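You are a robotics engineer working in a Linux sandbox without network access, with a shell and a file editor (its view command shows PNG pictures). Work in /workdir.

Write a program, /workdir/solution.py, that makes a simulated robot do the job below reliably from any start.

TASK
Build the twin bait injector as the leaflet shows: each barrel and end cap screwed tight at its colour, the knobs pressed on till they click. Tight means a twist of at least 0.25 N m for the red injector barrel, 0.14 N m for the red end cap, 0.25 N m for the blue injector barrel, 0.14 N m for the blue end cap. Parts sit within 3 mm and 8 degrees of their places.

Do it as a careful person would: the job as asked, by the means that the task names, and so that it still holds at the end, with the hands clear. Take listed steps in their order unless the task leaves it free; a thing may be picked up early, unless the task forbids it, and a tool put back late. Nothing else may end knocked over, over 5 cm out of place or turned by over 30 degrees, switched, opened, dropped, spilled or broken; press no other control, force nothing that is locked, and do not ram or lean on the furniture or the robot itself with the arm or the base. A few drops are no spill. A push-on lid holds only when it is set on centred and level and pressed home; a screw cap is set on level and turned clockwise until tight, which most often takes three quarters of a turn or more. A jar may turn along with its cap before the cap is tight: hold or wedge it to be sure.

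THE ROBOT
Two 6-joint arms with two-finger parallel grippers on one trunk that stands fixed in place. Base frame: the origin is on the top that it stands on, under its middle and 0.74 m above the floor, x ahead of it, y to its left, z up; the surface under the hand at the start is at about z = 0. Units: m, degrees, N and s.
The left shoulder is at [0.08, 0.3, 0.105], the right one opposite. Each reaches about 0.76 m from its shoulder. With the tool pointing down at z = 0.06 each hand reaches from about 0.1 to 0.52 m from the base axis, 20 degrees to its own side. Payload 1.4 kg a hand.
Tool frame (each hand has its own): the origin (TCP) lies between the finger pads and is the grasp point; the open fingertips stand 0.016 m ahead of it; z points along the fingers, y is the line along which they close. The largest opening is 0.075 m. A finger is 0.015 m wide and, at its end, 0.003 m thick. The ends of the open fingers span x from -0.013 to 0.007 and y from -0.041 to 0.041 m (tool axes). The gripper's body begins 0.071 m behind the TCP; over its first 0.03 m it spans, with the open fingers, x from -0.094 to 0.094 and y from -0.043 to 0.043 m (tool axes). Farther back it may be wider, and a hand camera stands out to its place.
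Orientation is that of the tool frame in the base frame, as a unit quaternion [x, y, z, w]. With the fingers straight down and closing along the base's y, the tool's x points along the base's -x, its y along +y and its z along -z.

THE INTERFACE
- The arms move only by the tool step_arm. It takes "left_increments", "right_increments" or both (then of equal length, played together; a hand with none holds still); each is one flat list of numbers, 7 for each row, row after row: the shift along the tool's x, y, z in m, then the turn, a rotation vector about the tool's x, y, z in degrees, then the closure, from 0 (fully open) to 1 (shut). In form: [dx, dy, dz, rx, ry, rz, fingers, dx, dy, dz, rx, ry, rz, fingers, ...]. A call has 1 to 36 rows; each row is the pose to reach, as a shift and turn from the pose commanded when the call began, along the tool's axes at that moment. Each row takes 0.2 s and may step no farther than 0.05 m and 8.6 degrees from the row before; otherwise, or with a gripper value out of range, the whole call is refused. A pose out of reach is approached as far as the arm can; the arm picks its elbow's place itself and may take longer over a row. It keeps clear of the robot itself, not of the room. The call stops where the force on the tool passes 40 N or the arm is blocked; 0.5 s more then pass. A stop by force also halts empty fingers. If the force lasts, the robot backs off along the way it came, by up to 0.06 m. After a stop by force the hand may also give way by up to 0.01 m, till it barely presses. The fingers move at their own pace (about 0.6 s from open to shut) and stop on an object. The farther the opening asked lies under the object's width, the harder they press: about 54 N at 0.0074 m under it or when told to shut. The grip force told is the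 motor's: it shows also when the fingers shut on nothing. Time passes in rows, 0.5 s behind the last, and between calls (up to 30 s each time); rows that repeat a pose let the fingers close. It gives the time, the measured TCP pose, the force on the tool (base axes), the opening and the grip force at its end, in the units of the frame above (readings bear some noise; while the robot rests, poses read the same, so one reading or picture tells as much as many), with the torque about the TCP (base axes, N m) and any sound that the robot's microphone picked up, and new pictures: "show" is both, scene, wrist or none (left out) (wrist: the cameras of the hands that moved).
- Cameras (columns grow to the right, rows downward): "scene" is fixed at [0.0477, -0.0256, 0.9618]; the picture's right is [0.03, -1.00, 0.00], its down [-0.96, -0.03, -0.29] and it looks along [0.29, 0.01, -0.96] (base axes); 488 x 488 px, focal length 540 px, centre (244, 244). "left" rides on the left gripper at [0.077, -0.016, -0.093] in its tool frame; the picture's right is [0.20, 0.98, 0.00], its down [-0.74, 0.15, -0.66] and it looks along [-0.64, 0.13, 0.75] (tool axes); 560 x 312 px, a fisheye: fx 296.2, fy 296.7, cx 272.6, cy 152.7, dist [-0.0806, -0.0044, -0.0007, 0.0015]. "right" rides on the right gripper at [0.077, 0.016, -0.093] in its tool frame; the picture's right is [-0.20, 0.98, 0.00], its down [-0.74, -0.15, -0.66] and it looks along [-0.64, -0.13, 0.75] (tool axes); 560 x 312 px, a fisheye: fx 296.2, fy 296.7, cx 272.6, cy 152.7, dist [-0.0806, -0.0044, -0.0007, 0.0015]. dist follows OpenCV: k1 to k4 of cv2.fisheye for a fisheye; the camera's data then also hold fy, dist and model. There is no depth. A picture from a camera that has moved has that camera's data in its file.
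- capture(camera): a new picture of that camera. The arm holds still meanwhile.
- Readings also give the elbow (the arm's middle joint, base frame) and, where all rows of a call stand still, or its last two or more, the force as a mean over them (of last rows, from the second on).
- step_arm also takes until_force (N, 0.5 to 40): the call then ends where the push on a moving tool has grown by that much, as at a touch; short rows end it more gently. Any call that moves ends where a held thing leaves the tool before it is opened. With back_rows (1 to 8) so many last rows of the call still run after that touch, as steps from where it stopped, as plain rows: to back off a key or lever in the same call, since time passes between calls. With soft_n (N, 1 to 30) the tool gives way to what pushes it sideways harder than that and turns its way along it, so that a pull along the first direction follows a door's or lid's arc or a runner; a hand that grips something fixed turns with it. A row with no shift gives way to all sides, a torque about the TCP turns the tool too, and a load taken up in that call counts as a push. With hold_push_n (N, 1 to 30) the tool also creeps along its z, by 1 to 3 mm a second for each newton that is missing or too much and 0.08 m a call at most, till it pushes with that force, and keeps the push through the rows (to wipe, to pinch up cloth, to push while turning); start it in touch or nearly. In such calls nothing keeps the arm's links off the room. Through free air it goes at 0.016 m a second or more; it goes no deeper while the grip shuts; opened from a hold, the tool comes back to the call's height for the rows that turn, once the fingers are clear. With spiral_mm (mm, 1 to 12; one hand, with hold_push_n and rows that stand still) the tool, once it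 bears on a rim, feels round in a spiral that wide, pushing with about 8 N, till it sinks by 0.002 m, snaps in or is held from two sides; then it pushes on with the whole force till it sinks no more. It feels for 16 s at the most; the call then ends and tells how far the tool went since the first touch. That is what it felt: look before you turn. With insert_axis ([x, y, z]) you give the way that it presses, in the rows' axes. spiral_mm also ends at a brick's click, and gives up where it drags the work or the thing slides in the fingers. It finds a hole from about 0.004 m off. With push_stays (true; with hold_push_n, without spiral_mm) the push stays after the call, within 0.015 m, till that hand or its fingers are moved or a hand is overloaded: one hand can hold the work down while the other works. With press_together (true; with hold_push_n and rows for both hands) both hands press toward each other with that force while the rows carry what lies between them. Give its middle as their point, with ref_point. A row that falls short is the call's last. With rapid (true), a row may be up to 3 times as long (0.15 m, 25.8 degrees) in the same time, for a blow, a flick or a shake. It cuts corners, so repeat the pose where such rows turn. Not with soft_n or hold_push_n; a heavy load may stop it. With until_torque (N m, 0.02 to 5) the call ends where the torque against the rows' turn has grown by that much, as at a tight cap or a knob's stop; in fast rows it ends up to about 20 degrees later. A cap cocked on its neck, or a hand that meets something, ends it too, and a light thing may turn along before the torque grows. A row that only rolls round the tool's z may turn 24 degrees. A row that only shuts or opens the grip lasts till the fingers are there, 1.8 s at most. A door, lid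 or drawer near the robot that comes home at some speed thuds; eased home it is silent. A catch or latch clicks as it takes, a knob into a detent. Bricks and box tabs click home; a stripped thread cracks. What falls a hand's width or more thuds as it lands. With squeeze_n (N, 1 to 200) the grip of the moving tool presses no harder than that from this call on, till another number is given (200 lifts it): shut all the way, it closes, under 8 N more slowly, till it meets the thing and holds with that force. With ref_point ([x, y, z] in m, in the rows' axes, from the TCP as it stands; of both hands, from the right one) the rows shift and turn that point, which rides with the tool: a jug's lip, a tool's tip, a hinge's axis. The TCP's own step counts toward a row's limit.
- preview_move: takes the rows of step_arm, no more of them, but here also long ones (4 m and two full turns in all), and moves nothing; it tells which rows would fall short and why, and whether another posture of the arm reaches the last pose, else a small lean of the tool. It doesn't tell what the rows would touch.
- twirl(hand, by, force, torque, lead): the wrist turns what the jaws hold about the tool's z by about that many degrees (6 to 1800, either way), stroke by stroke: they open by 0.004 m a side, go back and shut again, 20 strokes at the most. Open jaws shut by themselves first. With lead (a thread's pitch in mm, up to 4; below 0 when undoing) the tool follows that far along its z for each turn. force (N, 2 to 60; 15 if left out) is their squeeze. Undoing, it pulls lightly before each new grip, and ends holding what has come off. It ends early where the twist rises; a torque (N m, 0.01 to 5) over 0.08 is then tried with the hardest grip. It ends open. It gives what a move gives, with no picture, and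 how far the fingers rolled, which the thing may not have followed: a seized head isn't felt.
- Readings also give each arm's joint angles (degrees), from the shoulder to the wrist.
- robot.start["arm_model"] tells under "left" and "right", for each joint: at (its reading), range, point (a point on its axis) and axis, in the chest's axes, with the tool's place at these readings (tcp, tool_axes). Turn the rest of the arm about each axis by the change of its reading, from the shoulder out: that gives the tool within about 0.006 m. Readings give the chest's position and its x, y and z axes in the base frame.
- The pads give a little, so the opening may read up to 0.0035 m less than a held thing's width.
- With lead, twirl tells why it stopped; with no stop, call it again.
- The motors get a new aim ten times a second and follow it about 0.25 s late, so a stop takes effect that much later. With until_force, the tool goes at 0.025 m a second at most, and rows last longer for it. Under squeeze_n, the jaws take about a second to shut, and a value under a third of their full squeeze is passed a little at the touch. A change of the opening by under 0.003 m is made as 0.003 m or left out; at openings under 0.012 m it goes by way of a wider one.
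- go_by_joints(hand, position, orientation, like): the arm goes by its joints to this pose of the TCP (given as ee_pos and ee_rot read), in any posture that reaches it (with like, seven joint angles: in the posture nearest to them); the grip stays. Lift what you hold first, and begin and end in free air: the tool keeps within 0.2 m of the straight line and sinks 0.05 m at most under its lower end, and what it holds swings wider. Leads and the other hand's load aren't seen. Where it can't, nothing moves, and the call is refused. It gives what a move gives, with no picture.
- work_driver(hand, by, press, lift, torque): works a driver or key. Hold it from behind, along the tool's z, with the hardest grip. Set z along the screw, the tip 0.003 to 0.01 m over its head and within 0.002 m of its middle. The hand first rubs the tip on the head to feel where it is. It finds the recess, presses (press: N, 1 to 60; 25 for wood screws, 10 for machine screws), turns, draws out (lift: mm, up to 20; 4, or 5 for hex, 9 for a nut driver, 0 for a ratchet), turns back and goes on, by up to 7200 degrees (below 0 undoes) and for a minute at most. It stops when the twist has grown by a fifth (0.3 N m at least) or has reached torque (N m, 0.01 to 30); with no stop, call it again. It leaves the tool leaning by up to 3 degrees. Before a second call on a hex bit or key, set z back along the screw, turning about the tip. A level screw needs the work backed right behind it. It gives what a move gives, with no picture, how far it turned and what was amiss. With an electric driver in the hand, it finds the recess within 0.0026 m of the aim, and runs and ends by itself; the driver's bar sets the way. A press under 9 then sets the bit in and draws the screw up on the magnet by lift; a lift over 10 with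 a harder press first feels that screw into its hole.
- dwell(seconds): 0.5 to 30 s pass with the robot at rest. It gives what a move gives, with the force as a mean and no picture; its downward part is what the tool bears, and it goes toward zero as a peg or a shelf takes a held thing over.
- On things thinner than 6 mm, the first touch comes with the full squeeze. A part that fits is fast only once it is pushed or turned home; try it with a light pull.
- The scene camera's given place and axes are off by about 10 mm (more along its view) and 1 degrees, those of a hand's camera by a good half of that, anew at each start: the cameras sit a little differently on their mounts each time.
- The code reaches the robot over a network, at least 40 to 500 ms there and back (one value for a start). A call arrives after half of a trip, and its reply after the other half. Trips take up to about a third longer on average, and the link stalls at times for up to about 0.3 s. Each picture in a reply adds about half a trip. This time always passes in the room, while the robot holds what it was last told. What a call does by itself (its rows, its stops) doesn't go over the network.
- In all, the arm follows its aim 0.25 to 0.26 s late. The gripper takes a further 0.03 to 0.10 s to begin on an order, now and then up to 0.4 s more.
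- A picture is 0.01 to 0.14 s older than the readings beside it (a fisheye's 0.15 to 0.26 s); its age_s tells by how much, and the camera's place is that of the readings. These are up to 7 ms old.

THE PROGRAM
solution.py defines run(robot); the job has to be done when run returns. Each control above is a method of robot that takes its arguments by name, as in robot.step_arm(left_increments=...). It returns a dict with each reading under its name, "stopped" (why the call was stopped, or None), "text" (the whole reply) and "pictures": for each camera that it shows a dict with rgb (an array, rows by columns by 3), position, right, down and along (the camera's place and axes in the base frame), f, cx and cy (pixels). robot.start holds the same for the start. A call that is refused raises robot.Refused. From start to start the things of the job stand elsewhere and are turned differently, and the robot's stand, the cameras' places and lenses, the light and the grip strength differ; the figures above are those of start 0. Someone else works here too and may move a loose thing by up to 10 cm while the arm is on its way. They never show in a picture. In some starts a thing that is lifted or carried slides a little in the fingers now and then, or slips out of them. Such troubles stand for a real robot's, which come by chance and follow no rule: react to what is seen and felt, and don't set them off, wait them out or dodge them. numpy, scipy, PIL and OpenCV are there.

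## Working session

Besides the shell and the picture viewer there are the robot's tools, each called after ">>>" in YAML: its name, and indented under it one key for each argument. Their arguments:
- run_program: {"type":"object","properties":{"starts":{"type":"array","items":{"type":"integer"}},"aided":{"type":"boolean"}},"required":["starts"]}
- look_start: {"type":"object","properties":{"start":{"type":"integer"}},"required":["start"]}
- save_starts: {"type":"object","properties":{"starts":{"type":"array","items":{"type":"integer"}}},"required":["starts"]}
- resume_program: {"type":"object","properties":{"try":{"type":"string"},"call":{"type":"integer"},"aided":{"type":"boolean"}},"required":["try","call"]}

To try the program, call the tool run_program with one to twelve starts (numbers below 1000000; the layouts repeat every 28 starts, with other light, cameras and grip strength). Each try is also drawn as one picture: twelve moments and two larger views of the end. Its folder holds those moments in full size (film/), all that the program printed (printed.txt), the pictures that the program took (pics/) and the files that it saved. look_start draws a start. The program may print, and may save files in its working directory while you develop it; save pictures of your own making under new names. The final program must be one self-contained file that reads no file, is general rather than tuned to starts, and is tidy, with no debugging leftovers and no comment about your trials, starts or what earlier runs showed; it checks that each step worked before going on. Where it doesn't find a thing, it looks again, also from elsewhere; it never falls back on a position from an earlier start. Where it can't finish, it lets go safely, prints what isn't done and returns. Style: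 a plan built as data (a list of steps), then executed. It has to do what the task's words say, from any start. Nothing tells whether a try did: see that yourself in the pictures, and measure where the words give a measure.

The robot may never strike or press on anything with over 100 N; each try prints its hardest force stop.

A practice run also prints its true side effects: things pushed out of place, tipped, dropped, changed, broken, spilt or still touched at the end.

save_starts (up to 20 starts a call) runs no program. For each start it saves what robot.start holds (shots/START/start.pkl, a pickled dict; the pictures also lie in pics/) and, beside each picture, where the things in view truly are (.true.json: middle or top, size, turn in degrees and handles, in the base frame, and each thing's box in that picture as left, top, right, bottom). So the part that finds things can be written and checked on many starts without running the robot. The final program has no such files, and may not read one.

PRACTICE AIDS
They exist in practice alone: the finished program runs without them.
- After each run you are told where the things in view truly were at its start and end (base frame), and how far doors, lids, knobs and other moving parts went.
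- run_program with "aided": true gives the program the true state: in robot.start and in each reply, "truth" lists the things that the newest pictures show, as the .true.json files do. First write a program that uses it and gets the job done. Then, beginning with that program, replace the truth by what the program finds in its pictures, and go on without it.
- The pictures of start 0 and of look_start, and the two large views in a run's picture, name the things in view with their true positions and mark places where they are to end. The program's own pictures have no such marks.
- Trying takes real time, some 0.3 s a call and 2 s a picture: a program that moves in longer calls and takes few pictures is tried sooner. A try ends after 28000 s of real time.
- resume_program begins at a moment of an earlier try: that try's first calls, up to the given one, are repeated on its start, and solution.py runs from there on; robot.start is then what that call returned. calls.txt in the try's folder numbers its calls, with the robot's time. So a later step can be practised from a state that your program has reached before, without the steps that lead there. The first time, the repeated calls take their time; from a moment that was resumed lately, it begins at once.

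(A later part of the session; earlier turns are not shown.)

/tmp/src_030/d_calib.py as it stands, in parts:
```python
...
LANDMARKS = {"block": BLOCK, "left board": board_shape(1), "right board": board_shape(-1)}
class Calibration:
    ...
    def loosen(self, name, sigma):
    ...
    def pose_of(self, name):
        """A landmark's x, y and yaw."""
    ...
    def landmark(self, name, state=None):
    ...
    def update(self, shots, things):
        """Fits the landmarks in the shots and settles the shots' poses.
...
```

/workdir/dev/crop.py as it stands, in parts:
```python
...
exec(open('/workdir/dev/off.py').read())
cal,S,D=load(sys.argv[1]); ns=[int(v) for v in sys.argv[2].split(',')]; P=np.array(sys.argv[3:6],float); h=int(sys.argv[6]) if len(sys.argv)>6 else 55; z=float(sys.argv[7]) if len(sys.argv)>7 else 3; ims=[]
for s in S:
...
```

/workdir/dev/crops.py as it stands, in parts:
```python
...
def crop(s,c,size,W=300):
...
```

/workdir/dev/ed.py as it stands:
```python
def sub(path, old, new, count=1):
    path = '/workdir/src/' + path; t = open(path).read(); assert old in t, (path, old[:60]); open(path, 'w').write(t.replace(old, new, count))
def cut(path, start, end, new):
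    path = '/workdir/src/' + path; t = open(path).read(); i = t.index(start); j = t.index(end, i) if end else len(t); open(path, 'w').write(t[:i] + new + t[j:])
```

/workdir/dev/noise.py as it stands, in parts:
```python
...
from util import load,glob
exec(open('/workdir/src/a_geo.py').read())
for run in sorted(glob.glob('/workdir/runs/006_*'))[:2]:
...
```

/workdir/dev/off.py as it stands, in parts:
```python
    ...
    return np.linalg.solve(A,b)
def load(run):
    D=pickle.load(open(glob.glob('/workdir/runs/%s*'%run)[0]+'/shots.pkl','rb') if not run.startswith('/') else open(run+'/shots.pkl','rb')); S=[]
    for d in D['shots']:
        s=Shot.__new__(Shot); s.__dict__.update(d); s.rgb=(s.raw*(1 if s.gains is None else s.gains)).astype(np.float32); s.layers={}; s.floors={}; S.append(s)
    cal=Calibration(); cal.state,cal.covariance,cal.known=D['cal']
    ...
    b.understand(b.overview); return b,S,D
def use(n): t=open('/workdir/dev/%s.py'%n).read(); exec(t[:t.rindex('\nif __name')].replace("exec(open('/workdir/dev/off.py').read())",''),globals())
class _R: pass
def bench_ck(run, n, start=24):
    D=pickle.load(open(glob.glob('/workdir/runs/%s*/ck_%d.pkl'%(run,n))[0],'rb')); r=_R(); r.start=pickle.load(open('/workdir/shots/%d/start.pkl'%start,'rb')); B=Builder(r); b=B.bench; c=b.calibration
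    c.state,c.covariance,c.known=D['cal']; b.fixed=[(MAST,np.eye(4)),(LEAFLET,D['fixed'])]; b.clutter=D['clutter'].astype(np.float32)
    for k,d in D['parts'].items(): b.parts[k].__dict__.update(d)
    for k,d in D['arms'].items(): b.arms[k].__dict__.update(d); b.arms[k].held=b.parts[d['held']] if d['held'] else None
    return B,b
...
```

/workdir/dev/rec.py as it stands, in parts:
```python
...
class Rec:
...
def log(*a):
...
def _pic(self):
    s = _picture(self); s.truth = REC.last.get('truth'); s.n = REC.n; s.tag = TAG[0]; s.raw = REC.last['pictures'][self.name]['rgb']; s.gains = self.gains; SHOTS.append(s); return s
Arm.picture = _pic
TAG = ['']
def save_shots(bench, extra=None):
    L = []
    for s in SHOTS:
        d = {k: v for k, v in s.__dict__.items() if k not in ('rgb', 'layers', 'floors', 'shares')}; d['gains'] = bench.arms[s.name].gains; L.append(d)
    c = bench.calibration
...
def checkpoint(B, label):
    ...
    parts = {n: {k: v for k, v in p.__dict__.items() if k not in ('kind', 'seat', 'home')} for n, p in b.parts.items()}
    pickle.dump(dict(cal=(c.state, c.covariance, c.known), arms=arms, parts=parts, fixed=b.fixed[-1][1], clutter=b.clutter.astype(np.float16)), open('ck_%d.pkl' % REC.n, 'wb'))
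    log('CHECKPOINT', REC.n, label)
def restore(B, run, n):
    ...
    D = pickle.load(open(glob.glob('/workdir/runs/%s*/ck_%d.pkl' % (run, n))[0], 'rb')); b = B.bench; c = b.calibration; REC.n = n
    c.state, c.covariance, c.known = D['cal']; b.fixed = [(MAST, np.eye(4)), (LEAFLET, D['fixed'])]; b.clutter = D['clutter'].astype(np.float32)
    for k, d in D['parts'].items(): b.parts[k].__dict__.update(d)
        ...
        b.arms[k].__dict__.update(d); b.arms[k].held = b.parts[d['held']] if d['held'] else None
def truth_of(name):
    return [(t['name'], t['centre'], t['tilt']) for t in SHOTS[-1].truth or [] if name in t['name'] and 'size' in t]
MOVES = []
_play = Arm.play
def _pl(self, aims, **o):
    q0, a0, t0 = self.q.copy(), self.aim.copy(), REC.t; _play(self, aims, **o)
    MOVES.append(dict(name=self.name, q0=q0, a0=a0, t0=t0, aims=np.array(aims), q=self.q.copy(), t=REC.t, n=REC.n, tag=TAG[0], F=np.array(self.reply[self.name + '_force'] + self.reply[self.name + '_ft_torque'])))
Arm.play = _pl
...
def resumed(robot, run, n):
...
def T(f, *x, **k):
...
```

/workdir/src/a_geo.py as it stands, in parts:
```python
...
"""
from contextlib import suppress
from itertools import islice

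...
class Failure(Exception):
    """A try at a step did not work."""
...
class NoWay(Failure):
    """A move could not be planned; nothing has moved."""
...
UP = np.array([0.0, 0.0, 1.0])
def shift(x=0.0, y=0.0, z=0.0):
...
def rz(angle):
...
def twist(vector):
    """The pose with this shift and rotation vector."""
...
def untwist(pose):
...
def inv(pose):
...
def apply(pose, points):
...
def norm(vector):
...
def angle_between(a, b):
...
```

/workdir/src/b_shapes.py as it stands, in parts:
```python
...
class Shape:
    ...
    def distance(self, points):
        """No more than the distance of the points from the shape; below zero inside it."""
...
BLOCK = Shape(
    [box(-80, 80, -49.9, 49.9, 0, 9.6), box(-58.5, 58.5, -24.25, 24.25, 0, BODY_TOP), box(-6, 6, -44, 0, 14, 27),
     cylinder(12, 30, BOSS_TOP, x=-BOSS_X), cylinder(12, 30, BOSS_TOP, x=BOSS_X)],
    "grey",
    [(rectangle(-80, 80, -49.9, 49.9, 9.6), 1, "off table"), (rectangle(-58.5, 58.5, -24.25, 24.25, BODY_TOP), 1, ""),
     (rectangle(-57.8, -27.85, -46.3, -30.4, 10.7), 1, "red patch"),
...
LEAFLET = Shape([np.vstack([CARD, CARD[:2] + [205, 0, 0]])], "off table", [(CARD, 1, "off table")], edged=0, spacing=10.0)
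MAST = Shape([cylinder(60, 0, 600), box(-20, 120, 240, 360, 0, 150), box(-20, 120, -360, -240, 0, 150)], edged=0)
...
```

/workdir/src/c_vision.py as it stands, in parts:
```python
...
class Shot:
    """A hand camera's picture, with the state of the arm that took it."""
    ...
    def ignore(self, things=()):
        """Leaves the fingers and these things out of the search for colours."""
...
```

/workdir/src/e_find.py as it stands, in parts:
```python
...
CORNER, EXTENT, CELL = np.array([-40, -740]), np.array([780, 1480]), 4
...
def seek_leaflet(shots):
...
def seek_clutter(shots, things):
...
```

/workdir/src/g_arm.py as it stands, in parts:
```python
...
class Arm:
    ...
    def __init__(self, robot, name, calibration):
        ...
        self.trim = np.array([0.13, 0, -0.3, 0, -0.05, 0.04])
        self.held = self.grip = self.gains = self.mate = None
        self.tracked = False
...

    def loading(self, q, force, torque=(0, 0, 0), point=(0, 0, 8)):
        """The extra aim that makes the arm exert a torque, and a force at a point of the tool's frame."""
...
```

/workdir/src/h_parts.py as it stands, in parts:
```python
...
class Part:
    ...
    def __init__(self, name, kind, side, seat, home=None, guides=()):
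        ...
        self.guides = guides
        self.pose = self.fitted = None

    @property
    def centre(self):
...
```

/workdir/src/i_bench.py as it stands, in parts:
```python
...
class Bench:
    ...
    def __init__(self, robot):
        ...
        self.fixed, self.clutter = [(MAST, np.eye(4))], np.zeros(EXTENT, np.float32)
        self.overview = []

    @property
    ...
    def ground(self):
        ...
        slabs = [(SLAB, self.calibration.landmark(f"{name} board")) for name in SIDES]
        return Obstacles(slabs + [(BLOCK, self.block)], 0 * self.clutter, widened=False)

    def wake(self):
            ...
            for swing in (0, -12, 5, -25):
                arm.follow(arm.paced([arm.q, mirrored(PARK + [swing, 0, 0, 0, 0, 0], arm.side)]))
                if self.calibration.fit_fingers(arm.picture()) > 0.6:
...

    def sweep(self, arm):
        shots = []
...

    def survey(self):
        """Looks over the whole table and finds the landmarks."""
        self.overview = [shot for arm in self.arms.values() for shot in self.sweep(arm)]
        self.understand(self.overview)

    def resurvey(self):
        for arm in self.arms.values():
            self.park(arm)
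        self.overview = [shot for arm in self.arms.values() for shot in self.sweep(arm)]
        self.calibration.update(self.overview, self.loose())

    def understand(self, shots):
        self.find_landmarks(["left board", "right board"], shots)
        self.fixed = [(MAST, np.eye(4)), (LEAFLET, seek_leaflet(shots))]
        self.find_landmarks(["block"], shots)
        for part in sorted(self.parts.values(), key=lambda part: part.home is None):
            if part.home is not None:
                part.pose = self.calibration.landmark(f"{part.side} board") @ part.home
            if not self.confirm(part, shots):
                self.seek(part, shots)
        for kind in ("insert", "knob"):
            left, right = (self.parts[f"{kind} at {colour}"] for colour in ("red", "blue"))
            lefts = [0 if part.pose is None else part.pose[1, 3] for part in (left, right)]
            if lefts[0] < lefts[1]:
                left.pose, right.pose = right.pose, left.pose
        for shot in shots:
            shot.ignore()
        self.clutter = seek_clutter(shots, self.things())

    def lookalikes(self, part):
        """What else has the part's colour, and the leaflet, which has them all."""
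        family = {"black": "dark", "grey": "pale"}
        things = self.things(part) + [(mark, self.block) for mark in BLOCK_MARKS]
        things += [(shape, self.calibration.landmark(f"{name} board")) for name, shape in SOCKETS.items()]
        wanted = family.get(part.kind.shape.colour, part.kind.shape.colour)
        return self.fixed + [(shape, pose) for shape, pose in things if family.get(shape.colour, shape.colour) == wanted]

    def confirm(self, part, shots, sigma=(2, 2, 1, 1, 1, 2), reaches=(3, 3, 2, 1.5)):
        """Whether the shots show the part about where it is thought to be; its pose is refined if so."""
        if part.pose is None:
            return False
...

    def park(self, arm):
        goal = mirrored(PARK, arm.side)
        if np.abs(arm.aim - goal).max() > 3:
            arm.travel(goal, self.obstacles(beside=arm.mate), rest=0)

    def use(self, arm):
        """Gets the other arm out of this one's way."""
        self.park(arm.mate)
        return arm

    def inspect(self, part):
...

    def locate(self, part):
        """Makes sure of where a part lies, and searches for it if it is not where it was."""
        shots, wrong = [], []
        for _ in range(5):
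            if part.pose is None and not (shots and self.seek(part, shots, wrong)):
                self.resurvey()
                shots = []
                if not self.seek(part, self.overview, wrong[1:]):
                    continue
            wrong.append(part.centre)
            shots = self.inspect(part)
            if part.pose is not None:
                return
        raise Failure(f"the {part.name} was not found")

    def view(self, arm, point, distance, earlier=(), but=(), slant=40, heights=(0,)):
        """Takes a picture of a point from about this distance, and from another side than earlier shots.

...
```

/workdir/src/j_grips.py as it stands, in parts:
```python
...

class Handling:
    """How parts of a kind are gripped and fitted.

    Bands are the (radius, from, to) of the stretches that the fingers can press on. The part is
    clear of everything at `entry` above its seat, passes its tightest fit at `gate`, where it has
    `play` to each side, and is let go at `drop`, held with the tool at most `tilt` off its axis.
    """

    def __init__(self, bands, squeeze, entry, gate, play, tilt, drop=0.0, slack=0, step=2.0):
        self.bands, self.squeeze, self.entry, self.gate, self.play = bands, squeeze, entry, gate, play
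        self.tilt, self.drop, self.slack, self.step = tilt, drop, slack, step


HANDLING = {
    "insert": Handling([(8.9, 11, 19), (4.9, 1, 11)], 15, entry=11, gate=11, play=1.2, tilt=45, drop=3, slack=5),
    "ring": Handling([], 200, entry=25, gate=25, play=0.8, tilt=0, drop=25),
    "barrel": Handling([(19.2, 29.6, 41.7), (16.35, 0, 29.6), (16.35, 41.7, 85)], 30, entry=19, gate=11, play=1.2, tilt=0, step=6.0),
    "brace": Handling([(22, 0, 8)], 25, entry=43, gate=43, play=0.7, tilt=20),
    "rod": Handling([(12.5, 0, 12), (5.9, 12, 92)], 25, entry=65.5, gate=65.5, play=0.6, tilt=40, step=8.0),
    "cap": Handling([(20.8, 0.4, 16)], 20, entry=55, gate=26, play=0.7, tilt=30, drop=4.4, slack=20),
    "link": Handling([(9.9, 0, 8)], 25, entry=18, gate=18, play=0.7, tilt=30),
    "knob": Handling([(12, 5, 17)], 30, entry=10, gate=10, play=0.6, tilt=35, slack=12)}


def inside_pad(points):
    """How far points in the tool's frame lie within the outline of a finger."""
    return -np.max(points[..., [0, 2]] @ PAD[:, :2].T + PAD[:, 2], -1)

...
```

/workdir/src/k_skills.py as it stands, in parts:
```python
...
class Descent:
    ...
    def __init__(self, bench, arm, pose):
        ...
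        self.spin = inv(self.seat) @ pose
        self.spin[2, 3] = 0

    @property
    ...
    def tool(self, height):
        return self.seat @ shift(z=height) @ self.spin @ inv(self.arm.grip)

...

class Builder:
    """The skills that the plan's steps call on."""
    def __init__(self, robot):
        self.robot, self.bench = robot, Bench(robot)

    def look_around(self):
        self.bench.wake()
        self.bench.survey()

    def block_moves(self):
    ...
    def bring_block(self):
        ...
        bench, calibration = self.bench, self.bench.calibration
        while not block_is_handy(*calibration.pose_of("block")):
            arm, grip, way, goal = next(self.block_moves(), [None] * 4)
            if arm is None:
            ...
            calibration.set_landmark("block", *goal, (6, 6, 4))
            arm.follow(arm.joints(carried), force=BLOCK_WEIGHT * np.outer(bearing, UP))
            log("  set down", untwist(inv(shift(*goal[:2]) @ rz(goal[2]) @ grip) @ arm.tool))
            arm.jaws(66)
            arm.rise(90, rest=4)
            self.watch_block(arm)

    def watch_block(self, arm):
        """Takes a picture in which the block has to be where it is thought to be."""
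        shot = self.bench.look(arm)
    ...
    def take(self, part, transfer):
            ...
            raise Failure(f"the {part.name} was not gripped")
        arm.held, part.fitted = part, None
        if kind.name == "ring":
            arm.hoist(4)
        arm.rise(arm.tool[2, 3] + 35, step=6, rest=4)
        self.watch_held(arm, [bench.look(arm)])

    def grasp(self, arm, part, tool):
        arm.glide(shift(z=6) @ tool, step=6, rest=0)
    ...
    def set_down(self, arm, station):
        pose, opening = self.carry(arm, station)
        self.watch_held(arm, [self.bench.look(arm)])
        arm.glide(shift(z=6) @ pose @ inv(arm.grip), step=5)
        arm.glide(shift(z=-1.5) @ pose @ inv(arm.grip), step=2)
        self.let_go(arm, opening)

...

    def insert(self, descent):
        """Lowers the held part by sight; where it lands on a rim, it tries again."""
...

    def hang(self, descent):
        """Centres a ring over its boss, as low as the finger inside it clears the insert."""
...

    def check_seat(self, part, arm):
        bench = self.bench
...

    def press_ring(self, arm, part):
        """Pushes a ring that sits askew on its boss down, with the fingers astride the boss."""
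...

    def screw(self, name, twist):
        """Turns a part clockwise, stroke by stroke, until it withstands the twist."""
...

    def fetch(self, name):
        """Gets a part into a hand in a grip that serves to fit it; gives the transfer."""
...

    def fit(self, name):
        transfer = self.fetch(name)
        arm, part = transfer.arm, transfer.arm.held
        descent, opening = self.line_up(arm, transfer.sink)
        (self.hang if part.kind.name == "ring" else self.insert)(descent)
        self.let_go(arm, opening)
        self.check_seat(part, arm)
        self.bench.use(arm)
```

```bash
cd /workdir; cp -r src /tmp/src_backup_056; cat > /tmp/ed1.py <<'EOF'
import sys; sys.path.insert(0,'dev')
from ed import *
# ---- bench
cut('i_bench.py','    def sweep(self, arm):','        arm.follow(arm.paced([arm.q, mirrored(PARK','''    def sweep(self, arm, higher=0):
        shots = []
        for q in mirrored(SURVEY - [0, 0, higher, 0, 0, 0], arm.side):
            arm.follow(arm.paced([arm.q, q]))
            shots.append(arm.picture())
''')
cut('i_bench.py','    def survey(self):','    def lookalikes(','''    def survey(self):
        """Looks over the whole table for the first time."""
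        shots = self.overview = [shot for arm in self.arms.values() for shot in self.sweep(arm)]
        self.find_landmarks(["left board", "right board"], shots)
        self.fixed = [(MAST, np.eye(4)), (LEAFLET, seek_leaflet(shots))]
        self.find_landmarks(["block"], shots)
        for part in self.parts.values():
            part.pose = None if part.home is None else self.calibration.landmark(f"{part.side} board") @ part.home
        self.take_stock(shots)
        for kind in ("insert", "knob"):
            left, right = (self.parts[f"{kind} at {colour}"] for colour in ("red", "blue"))
            if (0 if left.pose is None else left.pose[1, 3]) < (0 if right.pose is None else right.pose[1, 3]):
                left.pose, right.pose = right.pose, left.pose

    def resurvey(self):
        """Looks over the table again and finds anew whatever is not where it was."""
        for arm in self.arms.values():
            self.park(arm)
        shots = self.overview = [shot for arm in self.arms.values() for shot in self.sweep(arm, 7)]
        shares = self.calibration.update(shots, self.loose())
        for name in LANDMARKS:
            if name not in self.calibration.known or sum(shares.get((shot, name), 0) > 0.55 for shot in shots) < 2:
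                before = self.calibration.landmark(name)
                self.find_landmarks([name], shots)
                for part in self.parts.values():
                    if part.pose is not None and LANDMARKS[name].distance(apply(inv(before), [*part.centre[:2], 10])) < 0:
                        part.pose = self.calibration.landmark(name) @ inv(before) @ part.pose
        self.take_stock(shots)

    def take_stock(self, shots):
        """Finds the parts that are not yet fitted, and then what else is in the way."""
        missing = [part for part in self.parts.values() if part.fitted is None and not self.confirm(part, shots)]
        for part in missing:
            part.pose = None
        for part in missing:
            self.seek(part, shots)
        for shot in shots:
            shot.ignore()
        self.clutter = seek_clutter(shots, self.things())

''')
sub('i_bench.py','''        return Obstacles(slabs + [(BLOCK, self.block)], 0 * self.clutter, widened=False)''',
'''        fitted = [(part.kind.shape, part.pose) for part in self.parts.values() if part.fitted is not None]
        return Obstacles(slabs + [(BLOCK, self.block)] + fitted, 0 * self.clutter, widened=False)''')
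cut('i_bench.py','    def locate(self, part):','    def view(','''    def locate(self, part):
        """Makes sure of where a part lies, and searches for it if it is not where it was."""
        shots, wrong = [], []
        for _ in range(5):
            if part.pose is None and not (shots and self.seek(part, shots, wrong)):
                self.resurvey()
                if not self.seek(part, self.overview, wrong[1:]):
                    continue
            wrong.append(part.centre)
            shots = self.inspect(part)
            if part.pose is not None:
                under = np.kron(norm(GRID - part.centre[:2]) < part.kind.shape.radius + 12, np.ones((CELL, CELL), bool))
                self.clutter[under & (self.clutter < 200)] = 0
                return
        raise Failure(f"the {part.name} was not found")

''')
# ---- parts and handling
sub('h_parts.py','''        self.pose = self.fitted = None
''','''        self.pose = self.fitted = None
        self.handled = False
''')
cut('j_grips.py','class Handling:','def inside_pad','''class Handling:
    """How parts of a kind are gripped and fitted.

    Bands are the (radius, from, to) of the stretches that the fingers can press on. The part is
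    clear of everything at `entry` above its seat, passes its tight fits at the `gates`, where it has
    `play` to each side, and is let go at `drop`, held with the tool at most `tilt` off its axis.
    Until it is screwed or pressed home, it rests `proud` of its seat.
    """

    def __init__(self, bands, squeeze, entry, gates, play, tilt, drop=0.0, proud=0.0, slack=0, step=2.0):
        self.bands, self.squeeze, self.entry, self.gates, self.play = bands, squeeze, entry, gates, play
        self.tilt, self.drop, self.proud, self.slack, self.step = tilt, drop, proud, slack, step


HANDLING = {
    "insert": Handling([(8.9, 11, 19), (4.9, 1, 11)], 15, entry=11, gates=[11], play=1.2, tilt=45, drop=3, slack=5),
    "ring": Handling([], 200, entry=25, gates=[], play=0.8, tilt=0, drop=25),
    "barrel": Handling([(19.2, 29.6, 41.7), (16.35, 0, 29.6), (16.35, 41.7, 85)], 30, entry=19, gates=[11], play=1.2, tilt=0,
                       drop=3, proud=4.6, step=6.0),
    "brace": Handling([(22, 0, 8)], 25, entry=43, gates=[43], play=0.7, tilt=20),
    "rod": Handling([(12.5, 0, 12), (5.9, 12, 92)], 25, entry=65.5, gates=[65.5], play=0.6, tilt=40, step=8.0),
    "cap": Handling([(20.8, 0.4, 16)], 20, entry=55, gates=[26, 10], play=1.0, tilt=30, drop=4.4, proud=4.4, slack=20),
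    "link": Handling([(9.9, 0, 8)], 25, entry=18, gates=[18], play=0.7, tilt=30),
    "knob": Handling([(12, 5, 17)], 30, entry=10, gates=[10], play=0.6, tilt=35, drop=3, slack=12)}


''')
sub('g_arm.py','''        self.held = self.grip = self.gains''','''        self.held = self.grip = self.held_width = self.gains''')
sub('g_arm.py','''    def loading(self''','''    def still_holds(self):
        self.jaws(self.opening)
        return self.width > max(self.held_width - 4, self.opening + 0.4)

    def loading(self''')
# ---- skills
t=open('src/k_skills.py').read(); i=t.index('class Builder:')
open('src/k_skills.py','w').write(t[:i].rstrip()+'\n'); open('src/l_builder.py','w').write('\n\n'+t[i:])
sub('k_skills.py','''        self.spin[2, 3] = 0
''','''        self.spin[2, 3], self.aside = 0, np.zeros(2)
''')
sub('k_skills.py','self.seat @ shift(z=height) @ self.spin','self.seat @ shift(*self.aside, height) @ self.spin')
L='l_builder.py'
sub(L,'''        self.robot, self.bench = robot, Bench(robot)

    def look_around(self):
        self.bench.wake()
        self.bench.survey()
''','''        self.bench = Bench(robot)

    def look_around(self):
        self.bench.wake()
        self.bench.survey()
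''')
sub(L,'''        while not block_is_handy(*calibration.pose_of("block")):
''','''        if not block_is_handy(*calibration.pose_of("block")):
''')
sub(L,'''            arm.rise(90, rest=4)
            self.watch_block(arm)
''','''            arm.rise(90, rest=4)
            self.watch_block(arm)
            if not block_is_handy(*calibration.pose_of("block")):
                raise Failure("the block did not get to its place")
''')
sub(L,'''        arm.held, part.fitted = part, None
        if kind.name == "ring":
            arm.hoist(4)
        arm.rise(arm.tool[2, 3] + 35, step=6, rest=4)
''','''        arm.held, arm.held_width, part.handled = part, arm.width, True
        if kind.name == "ring":
            arm.hoist(4)
        self.lift_out(arm)
''')
sub(L,'''    def grasp(self''','''    def lift_out(self, arm):
        """Lifts the held part off whatever it stands on or sits in."""
        part = arm.held
        place = (inv(self.bench.block @ part.seat) @ arm.tool @ arm.grip)[:3, 3]
        engaged = HANDLING[part.kind.name].entry + 12 - place[2] if norm(place[:2]) < 15 else 0
        arm.rise(arm.tool[2, 3] + max(engaged, 35), step=6, rest=4)

    def grasp(self''')
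sub(L,'''        arm.glide(shift(z=-1.5) @ pose @ inv(arm.grip), step=2)
''','''        arm.glide(shift(z=-1.5) @ pose @ inv(arm.grip), step=2, push=1)
''')
cut(L,'    def insert(self, descent):','    def hang(','''    def pass_gate(self, descent, gate):
        """Lowers the held part through a tight fit by sight; where it lands on the rim, it tries around."""
        arm, play = descent.arm, HANDLING[descent.part.kind.name].play
        arm.glide(descent.tool(gate + 8), step=4, rest=0)
        for attempt in range(10):
            descent.settle(gate, 1.0, 1, 3.5)
            self.watch_held(arm, self.sight(arm, descent.part))
            descent.aside = apply(rz(137 * attempt), [play * np.clip(attempt - 1, 0, 4) ** 0.5, 0, 0])[:2]
            descent.settle(gate, 0.45 * play, 7, 3.5)
            arm.dip(descent.height - gate + 5, arm.grip[:3, 3])
            log("  dipped", gate, descent.height - gate, untwist(inv(descent.tool(descent.height)) @ arm.tool))
            if descent.height < gate - 2.5:
                return
            self.bench.calibration.loosen("block", (0.3, 0.3, 0.2))
        raise Failure(f"the {descent.part.name} does not go into its place")

    def insert(self, descent):
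        handling = HANDLING[descent.part.kind.name]
        if handling.entry > handling.gates[0]:
            descent.settle(handling.entry, 1.5, 3, 4)
        for gate in handling.gates:
            self.pass_gate(descent, gate)
        descent.arm.glide(descent.tool(handling.drop), step=3, push=1)
        log("  lowered", descent.height - handling.drop, untwist(inv(descent.tool(descent.height)) @ descent.arm.tool))

    def press_home(self, descent):
        """Presses the held part down ever harder; true once it is heard to click."""
        arm, clicked = descent.arm, False
        arm.jaws(0, 200)
        for force in (6, 12, 16, 20, 24, 28, 32):
            arm.follow([arm.joints(descent.tool(descent.height - 1))], rest=3, force=-force * UP)
            clicked = any(sound in arm.reply.get("heard", "") for sound in ("snap", "click"))
            log("  press", force, descent.height, arm.reply.get("heard"))
            if clicked:
                break
        arm.play([arm.q + arm.loading(arm.q, 0 * UP)] * 3)
        return clicked

''')
cut(L,'    def check_seat(','    def press_ring(','''    def seated(self, part, arm, proud=0.0):
        """Whether the part is seen on its seat, at most so much too high; where it is seen is noted."""
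        bench = self.bench
        bench.calibration.loosen("block", (0.5, 0.5, 0.3))
        for height in (None, part.kind.shape.centre[2]):
            part.fitted, part.pose = part.seat @ shift(z=proud), bench.block @ part.seat @ shift(z=proud)
            shots = self.sight(arm, part, height)
            hands = arm.hand() + arm.mate.hand()
            pose, share = refit_pose(part.kind.shape, part.pose, shots, bench.things(part) + hands, (0.7, 0.7, 2, 2, 2, 1))
            off = inv(bench.block @ part.seat) @ pose
            log("check", part.name, share, untwist(off), truth_of(part))
            if share > 0.45 and norm(off[:2, 3]) < 2 and -2 < off[2, 3] < proud + 1.7 and angle_between(off[:3, 2], UP) < 4.5:
                part.fitted, part.pose = part.seat @ shift(z=np.clip(off[2, 3], 0, proud)), pose
                return True
        part.fitted, part.pose = None, pose if share > 0.45 else None
        return False

''')
cut(L,'    def screw(self','    def fetch(','''    def best_thread(self, part):
        """The way of turning a part that gives the longest strokes."""
        threads = []
        for arm in self.bench.arms_for(part.centre):
            with suppress(NoWay):
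                threads.append(Thread(self.bench, arm, part))
        if not threads:
            raise NoWay(f"no hand has room to turn the {part.name}")
        return max(threads, key=lambda thread: thread.last - thread.first + 0.8 * part.centre[1] * thread.arm.side)

    def screw(self, name, twist):
        """Turns a part clockwise, stroke by stroke, until it withstands the twist."""
        bench, part, turned, tight = self.bench, self.bench.parts[name], 0, False
        thread = self.best_thread(part)
        arm = bench.use(thread.arm)
        log("screw", part.name, arm.name, thread.first, thread.last, thread.easiest)
        arm.opening = thread.width + 11
        arm.travel(arm.joints(arm.raised(thread.tools(thread.first), 35)), thread.obstacles)
        self.watch_block(arm)
        arm.glide(thread.tools(thread.first), step=5)
        while turned < 1800 and not tight:
            thread.grip(thread.first, 25)
            free = thread.stroke()
            turned += max(thread.roll - thread.first, 45)
            log("  stroke", free, thread.roll, turned, untwist(inv(thread.tools(thread.roll)) @ arm.tool))
            thread.release()
            if not free:
                thread.grip(thread.easiest, 200)
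                tight = thread.tighten(twist)
                arm.play([arm.q] * 2)
                thread.release()
        arm.rise(arm.tool[2, 3] + 45, step=6, rest=4)
        if not (self.seated(part, arm) and tight):
            raise Failure(f"the {name} is not screwed home")

''')
cut(L,'    def fit(self',None,'''    def fit(self, name):
        """Puts a part on its seat, unless an earlier try has left it there."""
        bench, part = self.bench, self.bench.parts[name]
        kind, proud, last_seen = part.kind.name, HANDLING[part.kind.name].proud, part.pose
        if part.handled and (last_seen is None or norm(last_seen[:2, 3] - (bench.block @ part.seat)[:2, 3]) < 8):
            if self.seated(part, bench.arms_for(bench.block[:3, 3])[0], proud):
                return
        transfer = self.fetch(name)
        arm = transfer.arm
        descent, opening = self.line_up(arm, transfer.sink)
        (self.hang if kind == "ring" else self.insert)(descent)
        clicked = kind == "knob" and self.press_home(descent)
        self.let_go(arm, opening)
        if self.seated(part, arm, proud) or clicked and self.seated(part, arm, 2):
            return
        if kind == "ring":
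            self.mend_ring(arm, part)
        if part.fitted is None:
            raise Failure(f"the {name} does not sit in its place")

    def mend_ring(self, arm, part):
        """A ring that is not down on its seat may stick askew on the boss, or cling to a finger."""
        if part.pose is not None and norm(part.centre[:2] - (self.bench.block @ part.seat)[:2, 3]) < 4:
            self.press_ring(self.bench.use(arm), part)
            self.seated(part, arm)
        else:
            arm.jaws(RING_WALL - 2.1, HANDLING["ring"].squeeze)
            if arm.still_holds():
                arm.held, part.pose = part, arm.tool @ arm.grip

    def put_aside(self, arm):
        """Sets the held part down on the bare table."""
        part, obstacles = arm.held, self.bench.obstacles(beside=arm.mate)
        for tilt in (0, 90, 180):
            for spot in free_spots(arm, obstacles, 3):
                for way in range(0, 360, 45 if tilt == 90 else 360 if part.kind.round else 60):
                    slack = 15 if tilt == 90 else HANDLING[part.kind.name].slack
                    with suppress(NoWay):
                        return self.set_down(arm, Station(arm, part.kind, resting(part.kind, spot, way, tilt), obstacles, slack=slack))
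        raise NoWay(f"no place was found for the {part.name}")

    def clear_hands(self):
        """Empties the hands safely and takes them away from the work."""
        for arm in self.bench.arms.values():
            if arm.held and not arm.still_holds():
                arm.held.pose, arm.held = None, None
            if arm.held:
                self.lift_out(arm)
            else:
                arm.jaws(max(arm.opening, arm.width + 10))
                arm.rise(min(arm.tool[2, 3] + 70, 215), step=6, rest=4)
        for arm in sorted(self.bench.arms.values(), key=lambda arm: arm.held is not None):
            if arm.held:
                self.put_aside(arm)
            self.bench.park(arm)

    def recover(self):
        """Starts afresh after a mishap."""
        self.clear_hands()
        if self.bench.calibration.known:
            self.bench.resurvey()
''')
sub(L,'''        pose, opening = self.carry(arm, station)
        self.watch_held(arm, [self.bench.look(arm)])
        arm.glide(shift(z=6)''','''        pose, opening = self.carry(arm, station)
        with suppress(Failure):
            self.watch_held(arm, [self.bench.look(arm)])
        arm.glide(shift(z=6)''')
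open('src/m_plan.py','w').write('''

# ---------------------------------------------------------------- the plan

Step = namedtuple("Step", "skill arguments")
MOST_TRIES = 6

PLAN = [
    Step("look_around", ()),
    Step("bring_block", ()),
    Step("fit", ("insert at red",)),
    Step("fit", ("insert at blue",)),
    Step("fit", ("ring at red",)),
    Step("fit", ("ring at blue",)),
    Step("fit", ("red barrel",)),
    Step("screw", ("red barrel", 0.25)),
    Step("fit", ("blue barrel",)),
    Step("screw", ("blue barrel", 0.25)),
    Step("fit", ("brace",)),
    Step("fit", ("rod at red",)),
    Step("fit", ("rod at blue",)),
    Step("fit", ("red cap",)),
    Step("screw", ("red cap", 0.14)),
    Step("fit", ("blue cap",)),
    Step("screw", ("blue cap", 0.14)),
    Step("fit", ("link",)),
    Step("fit", ("knob at red",)),
    Step("fit", ("knob at blue",)),
    Step("clear_hands", ()),
]


def title(step):
    return " ".join([step.skill.replace("_", " "), *step.arguments[:1]])


def execute(plan, builder):
    """Does the steps in order, each until it has worked or has failed too often; gives those left undone."""
    done, failures, shaken = set(), Counter(), False
    while len(done) < len(plan):
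        step = next(step for step in plan if step not in done)
        if failures[step] >= MOST_TRIES:
            break
        try:
            if shaken:
                builder.recover()
                done -= {step for step in done if not builder.still_holds(step)}
            else:
                log("STEP", title(step))
                getattr(builder, step.skill)(*step.arguments)
                done.add(step)
                checkpoint(builder, title(step))
            shaken = False
        except Exception as trouble:
            print(f"{title(step)}: {trouble}")
            log("TROUBLE", title(step), repr(trouble)[:200], "" if isinstance(trouble, Failure) else traceback.format_exc()[-900:])
            failures[step] += 1
            shaken = True
    return [step for step in plan if step not in done]


def run(robot):
    builder = Builder(robot)
    undone = execute(PLAN, builder)
    if undone:
        with suppress(Exception):
            builder.clear_hands()
        print("Not done:", "; ".join(map(title, undone)))
    else:
        print("The injector is built.")
''')
sub('a_geo.py','from contextlib import suppress\n','from collections import Counter, namedtuple\nfrom contextlib import suppress\n')
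EOF
python3 /tmp/ed1.py; grep -n "def distance" -A8 src/b_shapes.py; grep -n "def wake" -A12 src/i_bench.py | head -5; python3 - <<'EOF'
import json,glob
d=json.load(open(glob.glob('/workdir/shots/24/pics/*scene*.true.json')[0])); d=d if isinstance(d,list) else d['things']
print([t for t in d if 'knob' in t['name']][0])
EOF
```

```text
70:    def distance(self, points):
71-        """No more than the distance of the points from the shape; below zero inside it."""
72-        heights = points @ self.planes[:, :3].T + self.planes[:, 3]
73-        return np.maximum.reduceat(heights, self.first_plane, axis=-1).min(-1)
74-
75-    def hides(self, points, eye, grow=0.0, start=0.0):
76-        """Whether the lines from the points to the eye pass through the shape."""
77-        height = points @ self.planes[:, :3].T + self.planes[:, 3] - grow
78-        slope = (eye - points) @ self.planes[:, :3].T
57:    def wake(self):
58-        """Raises the hands and learns how each camera sits, from the fingers seen against the wall."""
59-        for arm in self.arms.values():
60-            arm.follow(arm.paced([arm.q, arm.q - [0, 10, 0, 0, 0, 0], np.array([arm.q[0], *PARK[1:]])]), rest=0)
61-            arm.aim = mirrored(PARK, arm.side)
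{'name': 'push knob', 'centre': [0.342, 0.266, 0.023], 'size': [0.024, 0.024, 0.021], 'yaw': 98.0, 'tilt': 0, 'foot_top_z': [0.012, 0.033], 'box': [96, 192, 109, 205]}
```

```bash
cd /workdir; df -h . | tail -1; du -sh runs; cat > /tmp/ed1.py <<'EOF'
import sys; sys.path.insert(0,'dev')
from ed import *
L='l_builder.py'
sub('m_plan.py','''            if shaken:
                builder.recover()
                done -= {step for step in done if not builder.still_holds(step)}
            else:
                log("STEP", title(step))
                getattr(builder, step.skill)(*step.arguments)
                done.add(step)
                checkpoint(builder, title(step))
            shaken = False
''','''            if shaken:
                builder.recover()
            log("STEP", title(step))
            getattr(builder, step.skill)(*step.arguments)
            done.add(step)
            shaken = False
            checkpoint(builder, title(step))
''')
sub('m_plan.py','''            shaken = True
''','''            shaken = True
            if step.skill == "screw":
                done.discard(Step("fit", step.arguments[:1]))
''')
sub(L,'''        if self.bench.calibration.known:
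''','''        if self.bench.surveyed:
''')
sub('i_bench.py','''        self.overview = []
''','''        self.overview, self.sweeps, self.surveyed = [], 0, False
''')
sub('i_bench.py','''                left.pose, right.pose = right.pose, left.pose
''','''                left.pose, right.pose = right.pose, left.pose
        self.surveyed = True
''')
sub('i_bench.py','''    def sweep(self, arm, higher=0):
        shots = []
''','''    def sweep(self, arm):
        """Pictures of one side of the table; later sweeps keep higher, and differ from one another."""
        shots, higher = [], 0 if self.sweeps < 2 else 7 + 2 * (self.sweeps % 3)
        self.sweeps += 1
''')
sub('i_bench.py','self.sweep(arm, 7)','self.sweep(arm)')
sub('i_bench.py','''            arm.aim = mirrored(PARK, arm.side)
''','''            arm.aim, arm.tracked = mirrored(PARK, arm.side), False
''')
cut('i_bench.py','    def park(self, arm):','    def use(','''    def park(self, arm):
        """Takes an arm to its resting place; with a wide berth of the other arm, if there is room for one."""
        goal = mirrored(PARK, arm.side)
        if np.abs(arm.aim - goal).max() > 3:
            try:
                arm.travel(goal, self.obstacles(beside=arm.mate), rest=0)
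            except NoWay:
                arm.travel(goal, Obstacles(self.things(arm.held) + arm.mate.hand(), self.clutter), rest=0)

''')
sub(L,'''            if self.seated(part, bench.arms_for(bench.block[:3, 3])[0], proud):
                return
''','''            seat = apply(bench.block @ part.seat, part.kind.shape.centre)
            arm = bench.use(bench.arms_for(seat)[0])
            bench.view(arm, seat, 170, but=[part], heights=(0, -40))
            if self.seated(part, arm, proud):
                return
''')
sub(L,'''                part.fitted, part.pose = part.seat @ shift(z=np.clip(off[2, 3], 0, proud)), pose
                return True
        part.fitted, part.pose = None, pose if share > 0.45 else None
        return False
''','''                part.fitted = part.seat @ shift(z=np.clip(off[2, 3], 0, proud))
                break
            part.fitted = None
        part.pose = pose if share > 0.45 else None
        bench.use(arm)
        return part.fitted is not None
''')
sub(L,'self.press_ring(self.bench.use(arm), part)','self.press_ring(arm, part)')
sub(L,'''            arm.follow(arm.joints(carried), force=BLOCK_WEIGHT * np.outer(bearing, UP))
''','''            try:
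                arm.follow(arm.joints(carried), force=BLOCK_WEIGHT * np.outer(bearing, UP))
            except Failure:
                arm.glide(shift(z=grip[2, 3] - arm.tool[2, 3]) @ arm.tool, step=5)
                raise
''')
EOF
python3 /tmp/ed1.py; python3 - <<'EOF'
t=open('/workdir/dev/rec.py').read()
t=t.replace("k not in ('rgb', 'layers', 'floors', 'shares')}; d['gains']","k not in ('rgb', 'layers', 'floors', 'shares', 'raw', 'mask')}; d['gains']")
t=t.replace("s.raw = REC.last['pictures'][self.name]['rgb']; s.gains = self.gains; SHOTS.append(s); return s","s.gains = self.gains; SHOTS.append(s)\n    for o in SHOTS[-60:-45]:\n        if o not in BENCH[0].overview: o.rgb = o.layers = o.floors = o.mask = None\n    return s")
t=t.replace("clutter=b.clutter.astype(np.float16))","clutter=b.clutter[::CELL, ::CELL].astype(np.float16), label=label)")
t=t.replace("b.clutter = D['clutter'].astype(np.float32)","b.clutter = D['clutter'].astype(np.float32); b.surveyed, b.sweeps = True, 2\n    if b.clutter.shape != tuple(EXTENT): b.clutter = np.kron(b.clutter, np.ones((CELL, CELL), np.float32))")
i=t.index("def truth_of"); j=t.index("MOVES = []")
t=t[:i]+'''def truth_of(part):
    key = {'insert': 'insert', 'ring': 'seal', 'barrel': 'injector barrel', 'brace': 'brace', 'rod': 'plunger', 'cap': 'end cap', 'link': 'link bar', 'knob': 'knob'}[part.kind.name]
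    L = [t for s in SHOTS[-2:] for t in s.truth or [] if key in t['name'] and 'size' in t]
    if not L or part.pose is None: return ''
    t = min(L, key=lambda t: norm(np.array(t['centre']) * 1000 - part.centre)); return 'T', [round(v * 1000) for v in t['centre']], t['tilt']
BENCH = [None]
_init = Bench.__init__
def _bi(self, robot): _init(self, robot); BENCH[0] = self
Bench.__init__ = _bi
_run = run
def run(robot):
    global REC
    REC = Rec(robot)
    try: _run(REC)
    finally: save_shots(BENCH[0])
def go_on(robot, run, n, last=None):
    B, b = resumed(robot, run, n); import glob
    label = pickle.load(open(glob.glob('/workdir/runs/%s*/ck_%d.pkl' % (run, n))[0], 'rb'))['label']; T = [title(s) for s in PLAN]
    try: log('undone', execute(PLAN[T.index(label) + 1:T.index(last) + 1 if last else None], B))
    finally: save_shots(b)
'''+t[j:]
t=t.replace("    MOVES.append(","    if self.reply.get('heard'): log('   heard', self.reply['heard'])\n    MOVES.append(")
open('/workdir/dev/rec.py','w').write(t)
t=open('/workdir/dev/off.py').read()
t=t.replace("""    for d in D['shots']:
        s=Shot.__new__(Shot); s.__dict__.update(d);""","""    P=sorted((f for f in glob.glob(glob.glob('/workdir/runs/%s*'%run)[0]+'/pics/*.png') if 'scene' not in f),key=lambda f:int(f.split('/')[-1].split('_')[0]))[-len(D['shots']):]
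    for d,f in zip(D['shots'],P):
        if want is not None and not want(d['n']): continue
        if 'raw' not in d: d['raw']=cv2.imread(f)[...,::-1]; assert d['name'] in f.split('/')[-1]
        s=Shot.__new__(Shot); s.__dict__.update(d); s.mask=None;""").replace("def load(run):","def load(run,want=None):")
t=t.replace("b.clutter=D['clutter'].astype(np.float32)\n","b.clutter=D['clutter'].astype(np.float32)\n    if b.clutter.shape!=tuple(EXTENT): b.clutter=np.kron(b.clutter,np.ones((CELL,CELL),np.float32))\n")
open('/workdir/dev/off.py','w').write(t)
t=open('/workdir/dev/crop.py').read().replace("cal,S,D=load(sys.argv[1]); ns=[int(v) for v in sys.argv[2].split(',')];","ns=[int(v) for v in sys.argv[2].split(',')]; cal,S,D=load(sys.argv[1],lambda n:n in ns);"); open('/workdir/dev/crop.py','w').write(t)
EOF
cat > dev/sm.sh <<'EOF'
#!/bin/bash
# sm.sh RUNS...: one summary per run
for r in "$@"; do for d in /workdir/runs/$r*; do f=$d/log.txt; echo "== $(basename $d) steps $(grep -c CHECKPOINT $f) last: $(tail -1 $f | cut -c1-60) dips $(grep -c dipped $f) plans $(grep -c ' plan ' $f) checks $(grep -c ' check ' $f)"; grep -A${CTX:-0} "TROUBLE" $f | grep -v '^--' | cut -c1-200; grep "heard" $f | grep -v snap | awk '{printf "%s:%s ",$1,$5} END {if (NR) print ""}'; done; done
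EOF
chmod +x dev/sm.sh; dev/build.sh dev/rec.py
```

```text
/dev/vda        252G  4.7G   77G   6% /
2.1G	runs
2545 solution.py
```

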